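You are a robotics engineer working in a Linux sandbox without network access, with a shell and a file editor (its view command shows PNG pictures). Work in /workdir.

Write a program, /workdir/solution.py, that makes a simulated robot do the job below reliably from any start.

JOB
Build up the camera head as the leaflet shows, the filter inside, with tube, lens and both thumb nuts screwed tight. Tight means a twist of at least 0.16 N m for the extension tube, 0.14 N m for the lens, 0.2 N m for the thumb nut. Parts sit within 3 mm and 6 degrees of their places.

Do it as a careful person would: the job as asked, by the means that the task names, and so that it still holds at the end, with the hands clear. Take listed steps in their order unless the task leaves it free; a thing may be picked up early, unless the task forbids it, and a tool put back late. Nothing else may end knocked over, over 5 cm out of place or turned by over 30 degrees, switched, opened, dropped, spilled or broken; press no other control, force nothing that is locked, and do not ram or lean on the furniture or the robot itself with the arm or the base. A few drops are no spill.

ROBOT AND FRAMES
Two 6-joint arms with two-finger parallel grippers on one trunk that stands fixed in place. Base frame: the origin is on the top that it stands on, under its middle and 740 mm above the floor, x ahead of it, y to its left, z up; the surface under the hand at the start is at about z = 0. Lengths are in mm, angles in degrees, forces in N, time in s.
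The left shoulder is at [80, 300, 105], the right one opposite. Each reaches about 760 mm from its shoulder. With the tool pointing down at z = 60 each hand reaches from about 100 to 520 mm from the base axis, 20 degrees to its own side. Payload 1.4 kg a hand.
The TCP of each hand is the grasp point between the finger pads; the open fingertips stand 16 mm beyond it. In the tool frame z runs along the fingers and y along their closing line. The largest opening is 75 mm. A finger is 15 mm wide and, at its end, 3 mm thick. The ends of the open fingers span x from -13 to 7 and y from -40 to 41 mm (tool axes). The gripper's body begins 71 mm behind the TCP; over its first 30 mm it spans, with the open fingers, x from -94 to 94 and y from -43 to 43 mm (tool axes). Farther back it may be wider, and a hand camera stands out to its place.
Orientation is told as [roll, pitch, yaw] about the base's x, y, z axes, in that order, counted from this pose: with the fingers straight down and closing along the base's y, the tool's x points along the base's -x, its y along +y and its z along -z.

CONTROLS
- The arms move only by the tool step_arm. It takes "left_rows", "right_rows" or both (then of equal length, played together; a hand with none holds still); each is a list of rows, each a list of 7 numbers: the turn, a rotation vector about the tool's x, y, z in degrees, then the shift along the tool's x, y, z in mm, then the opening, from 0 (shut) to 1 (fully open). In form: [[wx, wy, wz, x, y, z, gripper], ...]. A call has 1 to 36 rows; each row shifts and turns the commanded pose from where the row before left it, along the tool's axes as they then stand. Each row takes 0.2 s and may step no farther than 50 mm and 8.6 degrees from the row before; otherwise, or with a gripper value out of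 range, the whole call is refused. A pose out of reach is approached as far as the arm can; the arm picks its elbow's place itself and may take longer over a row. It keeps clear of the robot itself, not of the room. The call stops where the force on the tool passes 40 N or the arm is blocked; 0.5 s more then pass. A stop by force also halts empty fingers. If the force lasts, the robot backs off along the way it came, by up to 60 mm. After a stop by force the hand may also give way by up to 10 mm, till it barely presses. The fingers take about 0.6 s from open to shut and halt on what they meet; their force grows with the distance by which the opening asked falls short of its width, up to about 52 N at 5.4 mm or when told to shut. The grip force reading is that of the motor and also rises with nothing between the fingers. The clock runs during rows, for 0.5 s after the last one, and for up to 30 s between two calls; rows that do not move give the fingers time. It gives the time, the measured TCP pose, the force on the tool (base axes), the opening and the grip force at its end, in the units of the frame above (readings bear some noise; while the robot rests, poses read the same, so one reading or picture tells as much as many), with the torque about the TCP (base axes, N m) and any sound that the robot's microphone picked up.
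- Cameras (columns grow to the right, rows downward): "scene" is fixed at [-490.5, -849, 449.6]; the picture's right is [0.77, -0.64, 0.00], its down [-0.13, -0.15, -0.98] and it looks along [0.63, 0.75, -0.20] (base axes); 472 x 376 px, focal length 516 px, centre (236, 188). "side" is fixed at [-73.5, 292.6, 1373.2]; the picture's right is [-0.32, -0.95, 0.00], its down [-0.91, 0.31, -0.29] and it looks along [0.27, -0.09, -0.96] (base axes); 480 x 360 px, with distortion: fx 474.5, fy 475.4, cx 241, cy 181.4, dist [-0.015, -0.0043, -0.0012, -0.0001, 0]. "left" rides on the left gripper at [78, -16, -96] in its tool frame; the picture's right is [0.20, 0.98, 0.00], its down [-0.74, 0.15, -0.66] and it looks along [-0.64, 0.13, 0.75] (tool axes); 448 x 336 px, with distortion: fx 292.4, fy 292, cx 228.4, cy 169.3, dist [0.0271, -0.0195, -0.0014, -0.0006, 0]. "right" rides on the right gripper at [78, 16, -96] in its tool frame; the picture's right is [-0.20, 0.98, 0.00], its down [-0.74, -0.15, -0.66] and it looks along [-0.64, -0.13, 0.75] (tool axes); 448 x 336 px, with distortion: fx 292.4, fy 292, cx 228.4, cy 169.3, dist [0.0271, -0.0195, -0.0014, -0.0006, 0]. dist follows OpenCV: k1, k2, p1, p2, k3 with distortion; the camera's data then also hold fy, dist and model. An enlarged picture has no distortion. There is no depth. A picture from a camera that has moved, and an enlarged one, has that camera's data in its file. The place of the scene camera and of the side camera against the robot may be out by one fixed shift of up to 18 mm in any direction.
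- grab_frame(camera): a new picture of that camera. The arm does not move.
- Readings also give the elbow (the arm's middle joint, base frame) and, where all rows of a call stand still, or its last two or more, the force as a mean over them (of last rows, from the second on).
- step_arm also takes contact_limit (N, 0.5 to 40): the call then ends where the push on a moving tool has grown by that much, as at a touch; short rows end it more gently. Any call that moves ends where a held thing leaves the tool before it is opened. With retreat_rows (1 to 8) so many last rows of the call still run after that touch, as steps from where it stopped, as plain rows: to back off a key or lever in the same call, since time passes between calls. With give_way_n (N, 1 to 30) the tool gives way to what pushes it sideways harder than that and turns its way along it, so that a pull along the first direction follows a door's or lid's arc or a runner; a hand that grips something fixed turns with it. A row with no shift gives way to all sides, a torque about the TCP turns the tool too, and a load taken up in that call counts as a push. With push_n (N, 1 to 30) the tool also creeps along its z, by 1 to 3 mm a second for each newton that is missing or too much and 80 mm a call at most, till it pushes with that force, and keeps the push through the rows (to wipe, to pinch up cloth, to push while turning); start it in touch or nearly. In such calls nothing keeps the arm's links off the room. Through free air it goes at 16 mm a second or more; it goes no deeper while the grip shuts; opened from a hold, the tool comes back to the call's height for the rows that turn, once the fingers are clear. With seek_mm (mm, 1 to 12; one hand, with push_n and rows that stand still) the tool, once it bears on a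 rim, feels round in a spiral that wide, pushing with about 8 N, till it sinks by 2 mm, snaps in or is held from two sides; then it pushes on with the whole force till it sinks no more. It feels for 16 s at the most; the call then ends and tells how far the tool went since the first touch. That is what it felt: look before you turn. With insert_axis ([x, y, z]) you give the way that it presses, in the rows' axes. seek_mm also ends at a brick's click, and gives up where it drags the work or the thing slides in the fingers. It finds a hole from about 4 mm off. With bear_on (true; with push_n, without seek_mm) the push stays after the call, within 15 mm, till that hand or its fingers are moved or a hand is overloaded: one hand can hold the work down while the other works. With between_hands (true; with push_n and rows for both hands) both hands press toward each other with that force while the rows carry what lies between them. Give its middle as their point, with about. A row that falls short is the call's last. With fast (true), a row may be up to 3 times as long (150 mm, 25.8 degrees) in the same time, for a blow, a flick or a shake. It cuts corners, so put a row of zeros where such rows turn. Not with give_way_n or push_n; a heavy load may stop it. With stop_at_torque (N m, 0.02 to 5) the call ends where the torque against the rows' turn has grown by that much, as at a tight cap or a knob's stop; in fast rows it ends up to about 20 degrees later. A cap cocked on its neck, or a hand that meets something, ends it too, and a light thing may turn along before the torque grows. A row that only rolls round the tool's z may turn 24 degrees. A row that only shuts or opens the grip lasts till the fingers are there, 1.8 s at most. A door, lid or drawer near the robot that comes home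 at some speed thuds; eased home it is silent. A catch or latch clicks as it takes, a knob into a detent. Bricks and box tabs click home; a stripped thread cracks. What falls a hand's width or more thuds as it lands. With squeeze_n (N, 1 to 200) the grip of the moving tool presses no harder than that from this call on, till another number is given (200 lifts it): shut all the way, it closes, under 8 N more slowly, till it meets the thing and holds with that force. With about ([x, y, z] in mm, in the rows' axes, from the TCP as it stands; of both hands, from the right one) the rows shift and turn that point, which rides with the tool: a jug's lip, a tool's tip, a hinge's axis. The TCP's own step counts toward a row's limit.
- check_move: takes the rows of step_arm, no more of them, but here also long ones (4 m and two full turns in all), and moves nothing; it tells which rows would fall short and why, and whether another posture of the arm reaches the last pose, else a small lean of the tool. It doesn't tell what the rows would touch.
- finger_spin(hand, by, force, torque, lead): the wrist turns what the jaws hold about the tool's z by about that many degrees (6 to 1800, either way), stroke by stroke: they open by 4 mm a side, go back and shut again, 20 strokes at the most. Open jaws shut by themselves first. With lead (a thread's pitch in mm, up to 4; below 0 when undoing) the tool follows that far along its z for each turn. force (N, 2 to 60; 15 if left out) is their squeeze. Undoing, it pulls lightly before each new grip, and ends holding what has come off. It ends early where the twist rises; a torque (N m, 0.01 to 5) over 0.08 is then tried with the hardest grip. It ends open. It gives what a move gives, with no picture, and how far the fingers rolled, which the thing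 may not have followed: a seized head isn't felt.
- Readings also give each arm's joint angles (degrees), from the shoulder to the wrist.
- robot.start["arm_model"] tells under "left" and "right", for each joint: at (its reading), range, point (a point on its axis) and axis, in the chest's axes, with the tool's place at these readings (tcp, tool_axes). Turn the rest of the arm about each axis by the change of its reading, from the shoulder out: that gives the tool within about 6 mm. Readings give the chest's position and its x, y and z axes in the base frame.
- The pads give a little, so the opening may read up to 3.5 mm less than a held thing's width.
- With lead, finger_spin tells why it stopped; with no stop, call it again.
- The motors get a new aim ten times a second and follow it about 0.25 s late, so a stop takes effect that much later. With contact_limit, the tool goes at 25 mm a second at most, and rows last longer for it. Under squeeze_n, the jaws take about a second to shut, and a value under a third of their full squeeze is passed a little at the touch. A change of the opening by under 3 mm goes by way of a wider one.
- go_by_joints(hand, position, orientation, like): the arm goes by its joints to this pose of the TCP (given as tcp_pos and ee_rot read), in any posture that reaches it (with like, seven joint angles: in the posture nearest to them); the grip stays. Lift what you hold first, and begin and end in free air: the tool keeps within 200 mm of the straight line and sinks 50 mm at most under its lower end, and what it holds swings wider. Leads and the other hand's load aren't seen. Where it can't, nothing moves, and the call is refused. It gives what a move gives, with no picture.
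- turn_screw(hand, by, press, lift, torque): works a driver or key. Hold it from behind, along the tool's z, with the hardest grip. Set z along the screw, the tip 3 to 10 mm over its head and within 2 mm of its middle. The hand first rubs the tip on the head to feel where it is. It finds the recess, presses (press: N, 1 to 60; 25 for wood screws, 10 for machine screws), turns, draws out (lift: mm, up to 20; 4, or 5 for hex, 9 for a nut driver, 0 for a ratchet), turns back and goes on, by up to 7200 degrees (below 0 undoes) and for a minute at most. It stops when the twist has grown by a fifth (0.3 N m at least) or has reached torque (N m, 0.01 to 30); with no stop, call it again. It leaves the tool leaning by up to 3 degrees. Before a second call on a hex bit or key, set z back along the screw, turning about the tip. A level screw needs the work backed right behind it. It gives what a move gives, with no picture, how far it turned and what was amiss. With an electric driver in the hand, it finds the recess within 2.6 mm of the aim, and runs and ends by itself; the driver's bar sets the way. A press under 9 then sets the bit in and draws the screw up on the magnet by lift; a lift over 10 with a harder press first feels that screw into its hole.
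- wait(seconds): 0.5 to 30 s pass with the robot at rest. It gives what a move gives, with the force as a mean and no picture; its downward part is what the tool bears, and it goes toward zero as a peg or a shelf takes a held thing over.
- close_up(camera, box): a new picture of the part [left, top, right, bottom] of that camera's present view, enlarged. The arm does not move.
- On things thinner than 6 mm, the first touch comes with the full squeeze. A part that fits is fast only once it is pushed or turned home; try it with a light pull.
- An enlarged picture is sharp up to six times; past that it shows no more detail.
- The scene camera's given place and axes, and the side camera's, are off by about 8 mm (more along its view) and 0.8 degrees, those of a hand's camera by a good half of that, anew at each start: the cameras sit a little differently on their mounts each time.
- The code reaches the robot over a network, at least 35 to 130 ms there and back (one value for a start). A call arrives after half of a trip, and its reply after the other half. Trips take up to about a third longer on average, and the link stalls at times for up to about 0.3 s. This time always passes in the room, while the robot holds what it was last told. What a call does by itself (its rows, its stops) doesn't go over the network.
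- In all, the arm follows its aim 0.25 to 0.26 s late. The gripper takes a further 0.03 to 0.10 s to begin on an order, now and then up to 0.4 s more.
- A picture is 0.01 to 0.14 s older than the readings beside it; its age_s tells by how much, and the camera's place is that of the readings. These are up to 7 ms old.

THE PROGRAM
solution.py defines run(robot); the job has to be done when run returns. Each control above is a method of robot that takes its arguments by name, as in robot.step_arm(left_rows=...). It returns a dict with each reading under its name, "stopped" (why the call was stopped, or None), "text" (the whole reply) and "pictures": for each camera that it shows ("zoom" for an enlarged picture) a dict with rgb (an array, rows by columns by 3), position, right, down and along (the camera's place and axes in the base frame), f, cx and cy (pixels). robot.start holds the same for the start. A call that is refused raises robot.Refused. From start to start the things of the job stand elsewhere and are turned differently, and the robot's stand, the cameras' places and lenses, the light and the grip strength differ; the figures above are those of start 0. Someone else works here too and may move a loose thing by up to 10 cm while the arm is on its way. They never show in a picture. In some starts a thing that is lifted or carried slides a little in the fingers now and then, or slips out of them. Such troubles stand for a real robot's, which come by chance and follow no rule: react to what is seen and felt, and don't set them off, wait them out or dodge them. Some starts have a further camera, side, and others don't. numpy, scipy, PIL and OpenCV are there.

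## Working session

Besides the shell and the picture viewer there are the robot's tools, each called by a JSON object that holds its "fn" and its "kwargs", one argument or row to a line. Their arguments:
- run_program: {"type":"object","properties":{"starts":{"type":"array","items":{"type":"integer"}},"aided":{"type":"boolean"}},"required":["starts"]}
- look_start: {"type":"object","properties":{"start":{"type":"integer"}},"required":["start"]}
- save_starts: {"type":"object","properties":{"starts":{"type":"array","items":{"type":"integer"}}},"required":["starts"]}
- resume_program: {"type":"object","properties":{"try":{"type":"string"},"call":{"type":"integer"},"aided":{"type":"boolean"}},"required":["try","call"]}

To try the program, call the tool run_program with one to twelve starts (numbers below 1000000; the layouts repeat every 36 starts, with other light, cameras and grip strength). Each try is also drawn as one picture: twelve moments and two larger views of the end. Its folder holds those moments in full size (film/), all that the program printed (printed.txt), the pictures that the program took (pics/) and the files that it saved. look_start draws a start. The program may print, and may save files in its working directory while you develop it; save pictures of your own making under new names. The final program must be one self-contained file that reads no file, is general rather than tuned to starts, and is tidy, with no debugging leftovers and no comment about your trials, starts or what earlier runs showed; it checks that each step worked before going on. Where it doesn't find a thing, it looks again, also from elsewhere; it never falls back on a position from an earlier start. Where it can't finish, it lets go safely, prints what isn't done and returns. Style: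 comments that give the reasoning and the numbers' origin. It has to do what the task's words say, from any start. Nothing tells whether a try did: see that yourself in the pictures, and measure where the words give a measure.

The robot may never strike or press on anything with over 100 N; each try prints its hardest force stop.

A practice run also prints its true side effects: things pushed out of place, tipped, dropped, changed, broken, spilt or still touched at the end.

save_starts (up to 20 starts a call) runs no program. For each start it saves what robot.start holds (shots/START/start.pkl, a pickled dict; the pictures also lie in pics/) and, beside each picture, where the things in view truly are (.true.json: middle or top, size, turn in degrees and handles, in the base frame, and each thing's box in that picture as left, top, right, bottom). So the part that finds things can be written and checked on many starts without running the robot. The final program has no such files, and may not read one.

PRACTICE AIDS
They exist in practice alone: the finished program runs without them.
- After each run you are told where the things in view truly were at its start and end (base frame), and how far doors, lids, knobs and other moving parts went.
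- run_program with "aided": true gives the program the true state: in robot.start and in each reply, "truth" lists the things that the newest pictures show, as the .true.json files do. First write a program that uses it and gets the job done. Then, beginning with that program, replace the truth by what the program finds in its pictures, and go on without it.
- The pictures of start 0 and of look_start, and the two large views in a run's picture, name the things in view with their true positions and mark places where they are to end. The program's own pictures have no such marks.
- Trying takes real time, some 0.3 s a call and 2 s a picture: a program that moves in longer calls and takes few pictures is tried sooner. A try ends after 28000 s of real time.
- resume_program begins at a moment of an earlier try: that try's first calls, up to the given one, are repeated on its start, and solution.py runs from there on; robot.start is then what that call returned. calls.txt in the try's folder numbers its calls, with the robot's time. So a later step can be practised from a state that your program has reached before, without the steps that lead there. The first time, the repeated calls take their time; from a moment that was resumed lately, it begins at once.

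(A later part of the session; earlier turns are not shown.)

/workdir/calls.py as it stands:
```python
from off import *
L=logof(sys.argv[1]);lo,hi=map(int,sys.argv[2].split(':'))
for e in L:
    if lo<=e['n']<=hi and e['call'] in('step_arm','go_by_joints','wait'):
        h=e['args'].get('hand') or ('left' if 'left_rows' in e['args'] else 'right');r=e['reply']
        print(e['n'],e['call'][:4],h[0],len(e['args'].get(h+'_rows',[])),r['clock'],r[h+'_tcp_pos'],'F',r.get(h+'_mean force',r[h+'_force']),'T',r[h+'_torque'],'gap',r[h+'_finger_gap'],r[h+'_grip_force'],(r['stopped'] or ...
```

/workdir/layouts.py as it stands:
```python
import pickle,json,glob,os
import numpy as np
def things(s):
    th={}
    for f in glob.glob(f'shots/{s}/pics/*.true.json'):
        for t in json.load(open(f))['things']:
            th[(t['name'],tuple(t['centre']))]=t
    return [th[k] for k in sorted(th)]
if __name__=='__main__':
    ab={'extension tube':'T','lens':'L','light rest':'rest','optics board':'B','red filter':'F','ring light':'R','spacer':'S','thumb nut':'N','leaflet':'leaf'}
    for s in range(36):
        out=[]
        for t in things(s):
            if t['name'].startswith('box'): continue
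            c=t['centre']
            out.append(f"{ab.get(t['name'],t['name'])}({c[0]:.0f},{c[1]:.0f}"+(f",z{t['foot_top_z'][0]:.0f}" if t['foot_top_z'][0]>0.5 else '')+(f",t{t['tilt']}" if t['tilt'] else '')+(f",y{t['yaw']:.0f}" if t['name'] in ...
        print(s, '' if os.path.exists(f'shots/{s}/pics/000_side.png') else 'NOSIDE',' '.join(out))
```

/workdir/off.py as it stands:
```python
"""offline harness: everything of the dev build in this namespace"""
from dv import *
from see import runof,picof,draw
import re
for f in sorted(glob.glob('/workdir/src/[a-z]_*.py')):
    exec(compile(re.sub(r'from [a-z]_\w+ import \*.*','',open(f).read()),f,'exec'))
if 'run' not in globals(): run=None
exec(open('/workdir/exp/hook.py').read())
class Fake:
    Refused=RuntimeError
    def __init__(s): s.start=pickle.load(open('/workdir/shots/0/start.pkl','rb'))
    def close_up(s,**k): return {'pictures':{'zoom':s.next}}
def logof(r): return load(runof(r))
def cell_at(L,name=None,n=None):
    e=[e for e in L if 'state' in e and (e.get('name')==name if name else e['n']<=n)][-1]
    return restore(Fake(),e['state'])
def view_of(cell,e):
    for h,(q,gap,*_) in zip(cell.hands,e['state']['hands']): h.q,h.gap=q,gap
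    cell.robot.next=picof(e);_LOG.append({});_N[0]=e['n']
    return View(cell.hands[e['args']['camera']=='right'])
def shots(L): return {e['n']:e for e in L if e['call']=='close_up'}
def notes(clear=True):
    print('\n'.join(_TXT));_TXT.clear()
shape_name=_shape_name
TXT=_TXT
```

```bash
cd /workdir; python3 calls.py 046_start286132 405:410 | cut -c1-130; grep -E "^\[(32[6-9]|33[0-5]|34[4-9]|39[0-7]) " runs/046_start286132/notes.txt | cut -c1-120 | head -16; python3 - <<'E'
from off import *
L=logof('046_start286132')
for e in L:
    if e['n'] in(406,408) and 'reply' in e: print(e['reply']['left_ee_rot'],e['reply']['left_joint angles'])
E
cat o1.txt; ps aux | grep dry.py | head -2 | cut -c1-100
```

```text
405 step l 3 967.5 [114.9, -141.1, 39.0] F [-0.2, 3.5, 4.3] T [0.01, 0.08, -0.05] gap 2.0 0.5 
406 step l 3 968.7 [115.1, -141.1, 39.1] F [-0.1, 2.7, 4.6] T [0.0, 0.08, -0.02] gap 2.0 0.2 
407 step l 3 969.8 [115.1, -141.1, 39.1] F [-0.5, 4.4, 2.9] T [0.0, 0.06, 0.0] gap 2.0 0.9 
408 step l 33 974.7 [154.8, -144.2, 39.9] F [-0.5, -0.1, 0.0] T [-0.02, 0.0, 0.03] gap 2.0 0.0 stopped in row 22 (left hand): the 
409 go_b l 0 975.5 [154.4, -144.4, 40.0] F [0.8, 2.6, -0.5] T [-0.05, -0.02, -0.02] gap 2.0 0.0 
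410 step l 11 978.3 [115.2, -145.0, 40.1] F [1.0, 0.8, 1.0] T [0.0, 0.02, -0.03] gap 2.0 0.0 
[328 762s]    fit 328 right SPACER 0.94 112 at [ 259.3 -176.     7.8] tilt 91.83 moved [ 2.   0.3 -7.8]
[328 762s] PUT [ 2.66 -3.76  0.39] 91.83
[332 775s] IN [43.3 25.   0. ] [34.64 20.    0.  ]
[334 789s]    fit 334 left BASE 0.83 143 at [311.1 -94.    1.1] tilt 1.16 moved [1.5 1.3 1.1] | learn True chi 15
[335 789s]    fit 335 left SPACER 0.07 148 at [ 255.2 -172.8   13. ] tilt 88.06 moved [-4.1  3.2  5.2]
[393 931s]    fit 393 right SPACER 0.61 199 at [ 166.2 -101.2   12.3] tilt 100.65 moved [-12.7   3.2   2.9]
[393 931s]    fit 393 right SPACER 0.58 154 at [ 198.2 -145.8    1.9] tilt 79.30 moved [ 19.4 -41.4  -7.6]
[395 938s] IN [70.  0.  0.] [40.  0.  0.]
[397 957s]    fit 397 left BASE 0.86 93 at [310.2 -95.3   0.8] tilt 1.18 moved [0.5 0.1 0.8] | learn True chi 4
[-34.1, -23.6, 22.0] [89.0, 17.2, 0.0, 112.2, 22.5, 120.7, 95.8]
[-34.1, -21.7, 20.7] [81.7, 17.2, 0.0, 112.5, 18.2, 114.8, 88.4]
agent    16236  0.0  0.0   4320  2660 ?        S    09:28   0:00 grep dry.py
```

```bash
cd /workdir; cat o1.txt; ps aux | grep dry.py | head; ls; wc -l src/*
```

```text
agent    16256  0.0  0.0   4320  2672 ?        S    09:28   0:00 grep dry.py
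aq.py
ba.py
ba2.py
ba2a.py
ba3.py
bak_src_1
bak_src_2
bak_src_3
bak_src_4
bak_src_5
bak_src_6
bak_src_7
bak_src_8
bak_src_9
bases.pkl
build.py
cal1.pkl
cal_base.py
cal_fing.py
caldim.py
calls.py
calparts.py
dims.py
drift.py
dry.py
dv.py
ed.py
exp
final_1.py
final_2.py
final_3.py
found.pkl
g_slide.txt
ins.py
ins2.py
ins3.py
layouts.py
mont.py
nt
o1.txt
o2.txt
obs.pkl
obs012.pkl
off.py
old.txt
pics
pj.py
pm.py
q.npy
rg.py
runs
see.py
shots
sm
solution.py
src
start0
studs.npy
t1.py
t10.py
t11.py
t12.py
t13.py
t14.py
t15.py
t16.py
t17.py
t2.py
t20.py
t21.py
t22.py
t23.py
t24.py
t25.py
t26.py
t27.py
t28.py
t29.py
t3.py
t30.py
t31.py
t32.py
t33.py
t34.py
t35.py
t36.py
t37.py
t38.py
t39.py
t4.py
t40.py
t41.py
t42.py
t43.py
t44.py
t45.py
t46.py
t47.py
t48.py
t49.py
t5.py
t50.py
t51.py
t52.py
t53.py
t54.py
t55.py
t56.py
t57.py
t58.py
t59.py
t6.py
t60.py
t61.py
t62.py
t63.py
t64.py
t65.py
t66.py
t67.py
t7.py
t8.py
t9.py
top.txt
tt.py
v
   130 src/a_kin.py
   235 src/b_edges.py
    95 src/c_shapes.py
   109 src/d_belief.py
   280 src/e_hand.py
   507 src/f_see.py
   253 src/g_plan.py
   347 src/h_work.py
    14 src/header.txt
   171 src/i_job.py
  2141 total
```

```bash
cd /workdir; diff -r bak_src_9 src | head -400
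```

```text
diff -r bak_src_9/c_shapes.py src/c_shapes.py
63c63
< WIDEST = 75.0
---
> WIDEST, SHUT = 75.0, 2.0   # openings; empty jaws are shut so that they do not press on each other
diff -r bak_src_9/e_hand.py src/e_hand.py
267c267
<             if done > 1 and np.linalg.norm(miss) > 10:   # more than friction accounts for
---
>             if done > 2 and np.linalg.norm(miss) > 6.5:   # more than friction accounts for
diff -r bak_src_9/f_see.py src/f_see.py
257c257
<             hand.opening = 2
---
>             hand.opening = SHUT
diff -r bak_src_9/g_plan.py src/g_plan.py
184a185,216
> def plan_nudge(cell, part):
>     """A level push with the shut fingertips, away from a fixed thing that crowds a part on the bench, or None.
> 
>     It is given as the hand, the tool's pose at the start, the tool's shift and the part's.
>     """
>     def openness(shift):
>         return min(thing.distance(np.r_[(part.middle + shift)[:2], PLATE_TOP]) for thing in others if not thing.kind)
> 
>     others, points = [thing for thing in cell.things if thing is not part], apply(part.pose, part.shape.skin)
>     if lowest(part) > PLATE_TOP / 2 or openness(0) > 45:
>         return None
>     spins, leans, nods = np.array(list(product(range(0, 360, 20), range(-75, 76, 15), (-45, -22, 0, 22, 45)))).T
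>     R = about(2, spins) @ about(0, nods) @ about(1, leans) @ TOOL_DOWN
>     low = np.r_[part.middle[:2], lowest(part) + np.clip(0.5 * np.ptp(points[:, 2]), 7.5, 15)]   # else they'd ride over it
>     best, best_worth = None, 0
>     for way, length in product(about(2, range(0, 360, 30))[:, :, 0], (20, 40)):
>         swept = points + UP + np.linspace(4, length, 6)[:, None, None] * way
>         gain = (openness(length * way) - openness(0)) / 30
>         if gain < 0.2 or min(thing.distance(swept).min() for thing in others) < -1:
>             continue
>         for hand, run_up in product(cell.hands, (14, 34)):
>             tools = frame(R, low + (((points - low) @ way).min() - run_up) * way - R @ PAD)
>             push = (run_up + length - 4) * way   # the fingertips stand 4 mm proud of the pads' middle
>             worth = ease(hand, tools, upward(0, 12, 28, HOVER), SHUT, None)
>             tools, worth = tools[worth > 0.8], worth[worth > 0.8]
>             if len(tools) and worth.max() + gain > best_worth:
>                 worth = np.minimum(worth, ease(hand, tools, np.outer((1, 0.75, 0.5, 0.25), push), SHUT, part))
>                 if worth.max() > max(0.8, best_worth - gain):
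>                     best, best_worth = (hand, tools[worth.argmax()], push, length * way), worth.max() + gain
>     return best
> 
> 
215c247,248
<     if best(plans).worth < 0:
---
>     plan = best(plans)
>     if plan.worth < 0:
217c250,253
<     return best(plans)
---
>     way_down = plan.hand.postures(shifted(part.pose @ plan.grip, upward(*np.linspace(0, plan.hover, 12))))
>     if plan.hand.clearance(way_down, plan.opening, [part], bench=False).min() < 2 and plan_nudge(cell, part):
>         raise HemmedIn(f"the fingers have too little room round the {part.kind.name}")
>     return plan
diff -r bak_src_9/h_work.py src/h_work.py
77a78,96
> def nudge(part, hand, start, push, shift):
>     """Pushes a part along the bench with the shut fingertips, and draws them back the way they came."""
>     planned = part.middle
>     hand.shunned.append(start)
>     hand.opening = SHUT
>     hand.travel(hand.postures(shifted(start, HOVER * UP)))
>     sight_base(hand)
>     if sight_part(hand, part, 8):
>         start = shifted(start, part.middle - planned)
>     hand.line(shifted(start, 2 * UP), GENTLE)
>     hand.settle(start, PAD, 2.5, 1.2)
>     try:
>         hand.line(shifted(start, push), GENTLE / 2)   # slowly, as a part that lies rolls on
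>     finally:
>         hand.line(shifted(start, 2 * UP), GENTLE)
>     part.pose = shifted(part.pose, shift)
>     withdraw(hand)
> 
> 
diff -r bak_src_9/i_job.py src/i_job.py
1a2
> from contextlib import suppress
86c87
<         """Takes the loose part that is nearest to this one away to a spare place."""
---
>         """Nudges a part out into the open, or else takes a loose part that is near it away to a spare place."""
87a89,93
>         cell.park()
>         push = plan_nudge(cell, part)
>         if push:
>             note('NUDGE', push[0].name, push[1][:3, 2], push[2], push[3])  #DEV
>             return nudge(part, *push)
89c95
<         for other in sorted(near, key=lambda thing: thing.distance(part.middle + 40 * UP))[:1]:
---
>         for other in sorted(near, key=lambda thing: thing.distance(part.middle + 40 * UP)):
91c97,98
<                 self.bring(other, stop_at(cell, other.kind, place))
---
>                 with suppress(HemmedIn):
>                     return self.bring(other, stop_at(cell, other.kind, place))
120a128,129
>                     if isinstance(last_trouble, HemmedIn) and self.look_again(part, seat):
>                         self.make_room(part)
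124,125d132
<                     elif isinstance(last_trouble, HemmedIn):
<                         self.make_room(part)
```

```bash
cd /workdir; cat src/g_plan.py; cat src/c_shapes.py
```

```text
from f_see import *  #DEV


# ----------------------------------------------------------------------------
# Choosing grips. A part is taken across its diameter. The tool may lean about
# the closing line, as the wrist can't hold it upright when it is high or far out.
# With a lean of 50 degrees or more, a part that lies can be set down standing.
# ----------------------------------------------------------------------------
PAD = np.array([0.5, 0.0, 12.0])   # middle of the pads just behind the fingertips, in the tool's frame
SPINS = np.arange(0, 360, 10)
HOVER = 45.0   # from so high over its grip a part is in full view, and clear of the fingers
LOOSE = 7.0    # by so much the jaws open to let go: enough for an aim 3 mm off, yet they pass between the studs


@dataclass(eq=False)
class Seat:
    """Where a part goes. Heights are counted from there."""
    kind: Kind
    pose: np.ndarray     # in the camera base's frame
    entry: float = 0.0   # here the part first meets its rim or stud
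    inside: float = 9.0  # below this it has surely gone in
    rest: float = 0.0    # this far it can be lowered in the fingers
    twist: float = 0.0   # N m that make it tight, if it is screwed


@dataclass
class Plan:
    hand: Hand
    seat: Seat
    grip: np.ndarray   # the tool in the part's frame
    opening: float
    hover: float       # from this height the hand comes down, and so far it lifts
    aside: np.ndarray  # the shift that frees the part for lifting
    end: np.ndarray    # the tool's pose with the part seated
    worth: float


class HemmedIn(Trouble):
    """No hand has the room or the reach that a step needs."""


def grip(height, spin, lean):
    """The tool's pose in a part's frame, with the pads on its axis at that height.

    A leaning fingertip's corner reaches lower, so it is set higher by as much.
    """
    R = about(2, spin) @ about(1, -np.asarray(lean)) @ TOOL_DOWN
    return frame(R, np.multiply.outer(height + 1.5 * abs(np.sin(np.radians(2 * lean))), UP) - R @ PAD)


def upward(*lifts):
    return np.outer(lifts, UP)


def lowest(part):
    return apply(part.pose, part.shape.corners)[:, 2].min()


def levelled(pose, point):
    """A part's pose, set upright or level about a point if it is within the 3 degrees that a tilt is measured to."""
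    axis = pose[:3, 2]
    true = max(UP, -UP, about(2, heading(axis))[:, 0], key=lambda way: way @ axis)
    return turned_about(pose, turn_onto(axis, true), point) if angle_between(axis, true) < 3 else pose


def way_aside(cell, part):
    """The least shift after which a part on the bench can rise past the base's plate and what is built on it."""
    overhead = [thing for thing in cell.things if thing is cell.base or thing.on_base is not None]
    swept = apply(part.pose, part.shape.skin) + upward(*range(14, 130, 4))[:, None]
    for length in range(0, 61, 6) if lowest(part) < PLATE_TOP / 2 else ():
        shifts = length * about(2, range(0, 360, 30 if length else 360))[:, :, 0]
        room = [min(thing.distance(swept + shift).min() for thing in overhead) for shift in shifts]
        if max(room) > 8:
            return shifts[np.argmax(room)]
    return np.zeros(3)


def ease(hand, tools, shifts, gap, part):
    """How well the hand can stand round a part, at these shifts from each tool pose; below 0 if it can't.

    Clearance counts up to 12 mm, distance from the joint stops up to 15 degrees.
    Where nothing else will do, the soft arm may just brush a thing.
    """
    flat = tools.reshape(-1, 4, 4)
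    q = np.array([hand.postures(shifted(flat, shift)) for shift in shifts])
    margin = np.minimum(hand.margin(q), np.nan_to_num(q[..., 2]) - 22).min(axis=0)   # at 14 degrees the elbow is straight
    room, usable = np.full(len(flat), 12.0), margin > 2
    balls = gripper_balls(hand.name, round(gap))
    # Over the bench, the gripper needs more room the farther from its tips, for an error in its lean.
    heights = apply(flat, balls[:, :3])[..., 2] - balls[:, 3] - 0.04 * (FINGER_END - balls[:, 2])
    usable &= heights.min(axis=1) + shifts[:, 2].min() > 0.5
    for shifted_q in q:
        if usable.any():
            room[usable] = np.minimum(room[usable], hand.clearance(shifted_q[usable], gap, [part], bench=False))
            usable &= room > -1.5
    worth = np.sqrt(room.clip(0, 12) / 12) + 0.2 * room.clip(None, 0) + 0.5 * np.sqrt(margin.clip(0, 15) / 15)
    for tool in hand.shunned:
        alike = np.einsum("nij,ij->n", flat[:, :3, :3], tool[:3, :3]) > 1 + 2 * np.cos(np.radians(25))
        worth -= 0.4 * (alike & (np.linalg.norm(flat[:, :3, 3] - tool[:3, 3], axis=1) < 30))
    return np.where(usable, worth, -9).reshape(tools.shape[:-2])


def plan_strokes(hand, part, seat):
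    """The longest free stroke round a part on its thread: its worth, the lean, and the spins from start to end."""
    spins, leans, kind, best = np.arange(0, 360, 4), np.arange(-40, 46, 5), part.kind, (0, None, None)
    tools = hand.cell.base.pose @ seat.pose @ grip(kind.grip_height, spins, leans[:, None])
    free = ease(hand, tools, upward(0, seat.rest + 1), kind.width + LOOSE, part) > 1.0
    way_in = ease(hand, tools, upward(15, 30, HOVER) + seat.rest * UP, kind.width + LOOSE, part) > 0.7
    for lean, row, entries in zip(leans, free, way_in):
        for first in np.nonzero(row & ~np.roll(row, 1))[0]:
            count = np.argmin(np.roll(row, -first)) - 1
            middle, span = spins[first] + 2 * count, min(4 * count, 160)
            worth = span * (1 - 0.012 * abs(lean)) * np.roll(entries, -first)[count // 2]
            if worth > best[0]:
                best = worth, lean, middle + np.linspace(span / 2, -span / 2, 2 * int(span / 16) + 3)
    return best


def hidden_from(hand, tools, part, pose):
    """How much of a part at that pose the hand's camera can't see, for one pose of the tool or each of many."""
    near = [thing for thing in hand.cell.things if thing is not part and thing.distance(pose[:3, 3]) < 100]
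    eyes = apply(tools, camera_mount(hand.name)[:3, 3])
    return hidden_share([hand.cell.base] + near, apply(pose, part.shape.corners[::3]) + 2 * UP, eyes)


def ease_at(hand, part, seat, ends):
    """How well the hand can lower a part to its seat, for each of the tool's poses there. Upright and in full view is best."""
    lifts = upward(*np.linspace(seat.rest + 3, seat.entry + 20, int(seat.entry / 25) + 2))
    lean = np.degrees(np.arccos(np.clip(-ends[..., 2, 2], -1, 1)))
    worth = ease(hand, ends, lifts, part.kind.width + LOOSE, part) - 0.007 * lean
    for lift, weight in zip(upward(seat.entry, 0), (0.4, 0.25)):
        worth -= weight * np.sqrt(hidden_from(hand, shifted(ends, lift), part, shifted(hand.cell.base.pose @ seat.pose, lift)))
    # Seen nearly along its axis, a part's rims merge, the lens's many rings soonest, and its tilt and height are misread.
    sight = unit(apply(ends, camera_mount(hand.name)[:3, 3]) - apply(hand.cell.base.pose @ seat.pose, part.shape.middle))
    worth -= 0.15 * (elevation(sight) > (66 if part.kind is CAMERA_LENS else 78))
    if part.kind is RED_FILTER and seat.entry:
        # It has least play and stands out least from the fingers, so its height there must be seen well.
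        # A flat view or a steep one doesn't show that, and a second grip is the lesser risk.
        worth -= 0.8 * (lean > 23) + 0.45 * (ends[..., 2, 0] > np.sin(np.radians(12)))
    return worth


def plan_move(hand, part, seats):
    """For each seat, the best way for that hand to bring the part there."""
    kind = part.kind
    leans = np.arange(-65, 66, 5) if part.pose[2, 2] > 0.8 else np.arange(-180, 180, 5)
    height = kind.grip_height
    if part.pose[2, 2] < -0.8:   # pads that are less than 9 mm over the bench leave the tool little room to lean
        height = min(height, kind.shape.corners[:, 2].max() - 9)
    elif part.pose[2, 2] < 0.8:   # held far from its middle, a lying part would droop
        height = min(height, kind.shape.middle[2] + 2)
    grips = grip(height, SPINS, leans[:, None])
    aside = way_aside(hand.cell, part)
    # Where there's little room the jaws open less, or the hand also stays lower: opening, hover, and what that costs.
    ways = [(min(kind.width + 16, WIDEST), HOVER, 0), (kind.width + LOOSE, HOVER, 0.15), (kind.width + LOOSE, 22, 0.4)]
    taking = []
    for opening, hover, cost in ways:
        lifts = upward(*np.linspace(12, hover, int(hover / 25) + 2))
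        shifts = np.unique(np.vstack([upward(0), lifts, lifts + aside]), axis=0)
        taking.append(ease(hand, part.pose @ grips, shifts, opening, part) - cost)
    taking[0] = np.minimum(taking[0], taking[1] + ways[1][2])   # as they shut, the jaws pass the narrower opening
    taking = np.array(taking) - 0.5 * hidden_from(hand, part.pose @ grips, part, part.pose)
    plans = []
    for seat in seats:
        ends = hand.cell.base.pose @ seat.pose @ grips
        worth = taking.max(axis=0)[:, :, None] + ease_at(hand, part, seat, ends)[:, None, :]
        if kind is RING_LIGHT:   # it fits two ways round only, and is held best square to its arms
            worth -= 9 * ((SPINS[:, None] - SPINS) % 180 != 0) + 9 * (abs(wrap(SPINS, 180)) > 45) + 0.004 * abs(wrap(SPINS, 180))
        lean, take, put = np.unravel_index(worth.argmax(), worth.shape)
        opening, hover, _ = ways[taking[:, lean, take].argmax()]
        plans.append(Plan(hand, seat, grips[lean, take], opening, hover, aside, ends[lean, put], worth.max()))
    return plans


def spare_places(cell, part, hands):
    """Places on the bench with room round them, and within easy reach of these hands."""
    others = [thing for thing in cell.things if thing is not part]
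    room = np.minimum(room_on_map(others, 5), room_on_map(others, PLATE_TOP)) - part.shape.reach
    strain = sum(((np.linalg.norm(MAP - FOOT[hand.name][:2], axis=-1) - 350) / 130) ** 2 for hand in hands)
    in_front = (MAP[..., 0] > 130) & (abs(MAP[..., 1]) < 400)
    score = np.where(in_front & (room > 20), np.minimum(room, 90) / 25 - strain, -9)
    return [np.r_[MAP[row, column], 0] for value, row, column in peaks(score, 3, 50) if value > -9]


def plan_nudge(cell, part):
    """A level push with the shut fingertips, away from a fixed thing that crowds a part on the bench, or None.

    It is given as the hand, the tool's pose at the start, the tool's shift and the part's.
    """
    def openness(shift):
        return min(thing.distance(np.r_[(part.middle + shift)[:2], PLATE_TOP]) for thing in others if not thing.kind)

    others, points = [thing for thing in cell.things if thing is not part], apply(part.pose, part.shape.skin)
    if lowest(part) > PLATE_TOP / 2 or openness(0) > 45:
        return None
    spins, leans, nods = np.array(list(product(range(0, 360, 20), range(-75, 76, 15), (-45, -22, 0, 22, 45)))).T
    R = about(2, spins) @ about(0, nods) @ about(1, leans) @ TOOL_DOWN
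    low = np.r_[part.middle[:2], lowest(part) + np.clip(0.5 * np.ptp(points[:, 2]), 7.5, 15)]   # else they'd ride over it
    best, best_worth = None, 0
    for way, length in product(about(2, range(0, 360, 30))[:, :, 0], (20, 40)):
        swept = points + UP + np.linspace(4, length, 6)[:, None, None] * way
        gain = (openness(length * way) - openness(0)) / 30
        if gain < 0.2 or min(thing.distance(swept).min() for thing in others) < -1:
            continue
        for hand, run_up in product(cell.hands, (14, 34)):
            tools = frame(R, low + (((points - low) @ way).min() - run_up) * way - R @ PAD)
            push = (run_up + length - 4) * way   # the fingertips stand 4 mm proud of the pads' middle
            worth = ease(hand, tools, upward(0, 12, 28, HOVER), SHUT, None)
            tools, worth = tools[worth > 0.8], worth[worth > 0.8]
            if len(tools) and worth.max() + gain > best_worth:
                worth = np.minimum(worth, ease(hand, tools, np.outer((1, 0.75, 0.5, 0.25), push), SHUT, part))
                if worth.max() > max(0.8, best_worth - gain):
                    best, best_worth = (hand, tools[worth.argmax()], push, length * way), worth.max() + gain
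    return best


def stop_at(cell, kind, place, yaw=0, tilt=0):
    """A seat on the bench."""
    return Seat(kind, inv(cell.base.pose) @ resting(kind, about(2, yaw) @ about(1, tilt), place))


def plan_next(cell, part, seat):
    """The next move toward the seat: right there if a hand can, else upright to a better place on the bench.

    A part that can't be stood up as it is gets laid on its side first, its top toward the robot;
    one that is upside down may be let go 10 degrees short of that, from where it settles on its rim.
    """
    def best(plans):
        return max(plans, key=lambda plan: plan.worth)

    part.pose = levelled(part.pose, part.middle)
    part.pose = shifted(part.pose, max(-lowest(part), 0) * UP)   # it only seems sunk into the bench
    plans = [plan_move(hand, part, [seat])[0] for hand in cell.hands]
    for tilt, hands in product((0, 90, 100), [cell.hands] + [[hand] for hand in cell.hands]):
        if best(plans).worth > (2.0 if not tilt and len(hands) > 1 else 0.6):   # a move with room to spare is worth 3
            break
        yaws = (120, 180, 240) if tilt or part.kind is RING_LIGHT else (0,)
        stops = [stop_at(cell, part.kind, place, yaw, tilt) for place in spare_places(cell, part, hands) for yaw in yaws]
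        for stop, *firsts in zip(stops, *(plan_move(hand, part, stops) for hand in hands)):
            first, there = best(firsts), Thing(part.shape, cell.base.pose @ stop.pose, part.kind)
            if first.worth - 0.6 > max(best(plans).worth, 0):
                goals = [seat, stop_at(cell, part.kind, there.middle)] if tilt else [seat]
                second = best(plan for hand in cell.hands for plan in plan_move(hand, there, goals))
                first.worth = min(first.worth, second.worth) - 0.6   # a second grip has to be worth its risk
                plans.append(first)
    note('plans', [(p.hand.name, round(p.worth, 2)) for p in plans])  #DEV
    plan = best(plans)
    if plan.worth < 0:
        raise HemmedIn(f"no hand can move the {part.kind.name}")
    way_down = plan.hand.postures(shifted(part.pose @ plan.grip, upward(*np.linspace(0, plan.hover, 12))))
    if plan.hand.clearance(way_down, plan.opening, [part], bench=False).min() < 2 and plan_nudge(cell, part):
        raise HemmedIn(f"the fingers have too little room round the {part.kind.name}")
    return plan
from b_edges import *  #DEV
from functools import lru_cache


# ----------------------------------------------------------------------------
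# Shapes. All sizes were measured in enlarged pictures of the hand cameras.
# ----------------------------------------------------------------------------
def rectangle(x0, y0, x1, y1, *heights):
    corners = [(x0, y0), (x1, y0), (x1, y1), (x0, y1)]
    return [[(*corners[i - 1], z), (*corners[i], z)] for z in heights for i in range(4)]


def centred(*rows):
    return [(0, 0, *row) for row in rows]


def at_studs(*rows):
    return [(side * STUD_X, 0, *row) for side in (-1, 1) for row in rows]


STUD_X, STUD_TOP, PLATE_TOP, MOUNT_TOP = 56.0, 131.2, 51.0, 61.7
BASE = Shape(rounds=at_studs((0, 2.95, PLATE_TOP, 130.2))
             + centred((12.7, 17.7, PLATE_TOP, 60.8), (13.7, 17.7, 60.8, MOUNT_TOP), (0, 41.9, 0, 5)),
             blocks=[(-67.8, -21.75, 46.8, 67.8, 21.75, PLATE_TOP), (-22, -17, 5, 22, 17, 46.8)],
             circles=at_studs((1.9, STUD_TOP), (2.95, 118.6))
             + centred((17.7, MOUNT_TOP), (12.7, 60.8), (17.7, PLATE_TOP), (41.9, 5)),
             sides=at_studs((2.95, 53, 128.9)), lines=rectangle(-67.8, -21.75, 67.8, 21.75, PLATE_TOP, 46.8))
FILTER = Shape(rounds=centred((10.2, 12.2, 4.5, 9), (0, 12.2, 0.4, 4.5)),
               circles=centred((12.25, 8.95), (10.15, 9.05), (12.27, 0.55)), sides=centred((12.25, 1, 8.4)))
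TUBE = Shape(rounds=centred((13.7, 22.1, 16, 17), (12.7, 22.1, 6, 16), (18, 22.1, 0, 6)),
             circles=centred((22.15, 17), (12.7, 16), (12.75, 5.8), (22.28, 0), (18.2, 0)), sides=centred((22.45, 0.5, 16.5)))
LENS = Shape(rounds=centred((0, 12.4, 0, 4.7), (0, 15.8, 4.7, 31.5), (12.4, 15.8, 31.5, 35.4), (15.5, 16.1, 35.4, 37.4)),
             circles=centred((16.1, 37.4), (12.4, 35.4), (12.4, 31.5), (16.25, 19.9), (16.25, 18.25), (15.8, 4.7), (12.4, 0)),
             sides=centred((16.65, 8.8, 16.7), (16.65, 21.5, 30.1), (16.45, 32.2, 36.9)))
SPACER = Shape(rounds=centred((3.4, 7.45, 0.5, 55.3), (4.4, 7.45, 0, 55.8)),
               circles=centred((7.46, 55.8), (7.46, 0), (3.4, 55.3), (3.4, 0.5)), sides=centred((7.46, 0.5, 55.3)))
NUT = Shape(rounds=centred((3.55, 12.55, 4.7, 14.65), (3.55, 6.9, 0, 4.7)),
            circles=centred((12.55, 14.65), (3.55, 14.65), (12.65, 4.7), (6.9, 0), (3.55, 0)),
            sides=centred((12.85, 5.2, 14.2), (6.9, 0.5, 4.7)))
LIGHT = Shape(rounds=centred((17, 28.8, 0, 15.6)),
              blocks=[(26, -10.9, 0, 67, 10.9, 9.8), (-67, -10.9, 0, -26, 10.9, 9.8)],
              circles=centred((27.45, 16.6), (18.4, 16.6), (28.85, 0)) + at_studs((3.45, 9.8)), sides=centred((28.85, 1, 14)),
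              lines=[line for s in (-1, 1) for z in (0, 9.8) for line in rectangle(27 * s, -10.9, 67 * s, 10.9, z)[1:]])
# The board's two pegs are given for either way round, as its outline does not tell which.
BOARD = Shape(rounds=[(s * x, -30 * s, 0, 3.5, 6, 22) for x in (0, 50) for s in (-1, 1)],
              blocks=[(-85, -60, 0, 85, 60, 6)], lines=rectangle(-85, -60, 85, 60, 6))
REST = Shape(blocks=[(-48, -22, 0, -36, 22, 12), (36, -22, 0, 48, 22, 12), (-36, -6, 0, 36, 6, 6)],
             lines=rectangle(-48, -22, -36, 22, 0, 12) + rectangle(36, -22, 48, 22, 0, 12) + rectangle(-38, -6, 38, 6, 4))
LEAFLET = Shape(hulls=[[(x, y, z) for x in (-210, 210) for y, z in ((-97, 0), (97, 0), (50, 265), (42, 265))]],
                lines=[[(-210, -97, 0), (210, -97, 0)]] + [[(x, -97, 0), (x, 42, 265)] for x in (-210, 210)])
# The robot's pole and the feet of its arms, with the berth that the robot itself keeps from them.
POLE = Shape(rounds=centred((0, 60, 0, 70)),
             hulls=[[(x + back, y, z) for x in (-45, 45) for y in (-45, 45) for back, z in ((-10, 0), (-220, 700))]])
ARM_FOOT = Shape(rounds=centred((0, 80, 0, 160)), blocks=[(-45, -105, 0, 45, 105, 42)])
ARM_LINK = Shape(rounds=centred((0, 50, -40, 300)))

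# Cuts through a finger: z, front x, back x, thickness, and how far the inner
# face stands back from the jaw's gap at the front and at the back.
FINGER_CUTS = np.array([(15.8, 6.1, -5.7, 2.9, -0.1, -0.1), (-9.9, 6.4, -28.0, 7.1, 0.45, 0.6),
                        (-26.1, 7.75, -42.4, 12.1, 1.2, 1.7), (-50.0, 8.0, -84.0, 22.0, 2.4, 2.4),
                        (-71.0, 9.0, -96.0, 28.0, 2.4, 2.4)])
FINGER_END = 16.0
WIDEST, SHUT = 75.0, 2.0   # openings; empty jaws are shut so that they do not press on each other


@lru_cache(maxsize=None)
def gripper_shape(gap):
    """The gripper as cameras see it, in the tool's frame."""
    hulls, lines = [], []
    for side in (-1, 1):
        cuts = [[(x, side * (gap / 2 + y), z) for x, y in ((front, a), (front, thick), (back, b), (back, 0.6 * thick))]
                for z, front, back, thick, a, b in FINGER_CUTS]
        hulls += [a + b for a, b in zip(cuts, cuts[1:])]
        lines += [(cuts[k][i], cuts[k + 1][i]) for k in range(3) for i in range(3) if (k, i) != (2, 2)]
        lines += [(cuts[0][0], cuts[0][1]), (cuts[0][0], cuts[0][2])]
    return Shape(hulls=hulls, lines=lines, rounds=[(-44, 0, 0, 38, -245, -90)],
                 blocks=[(-94, -43, -92, 14, 43, -62)])


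@lru_cache(maxsize=None)
def gripper_balls(hand, gap):
    """The gripper as balls (x, y, z, radius) in the tool's frame, for keeping clear of things."""
    balls = []
    for z in np.r_[FINGER_END, 12:-72:-5]:
        front, back, thick = (np.interp(-z, -FINGER_CUTS[:, 0], FINGER_CUTS[:, i]) for i in (1, 2, 3))
        r = thick / 2
        cut = [(x, r, r) for x in np.linspace(front - r, back + r, int((front - back) / max(4, r)) + 1)]
        cut += [(x, y, 1) for x in (front - 1, back + 1) for y in (1, thick - 1) if thick > 5]   # its corners
        balls += [(x, side * (gap / 2 + y), min(z, FINGER_END - r), r) for x, y, r in cut for side in (-1, 1)]
    balls += [(x, y, -72, 10) for x in (-59, -44, -29) for y in range(-33, 34, 11)]     # the racks
    balls += [(x, y, -81, 10) for x in range(-84, 7, 15) for y in range(-33, 34, 11)]   # the rail
    balls += [(-44, 0, z, 40) for z in (-115, -145, -175, -205)]                        # the motors
    camera = np.array([82, 17 * MIRROR[hand], -100])
    balls += [(*camera, 22)] + [(*(camera + s * ((-15, 0, -125) - camera)), 9) for s in np.linspace(0.2, 0.9, 7)]
    return np.array(balls)
```

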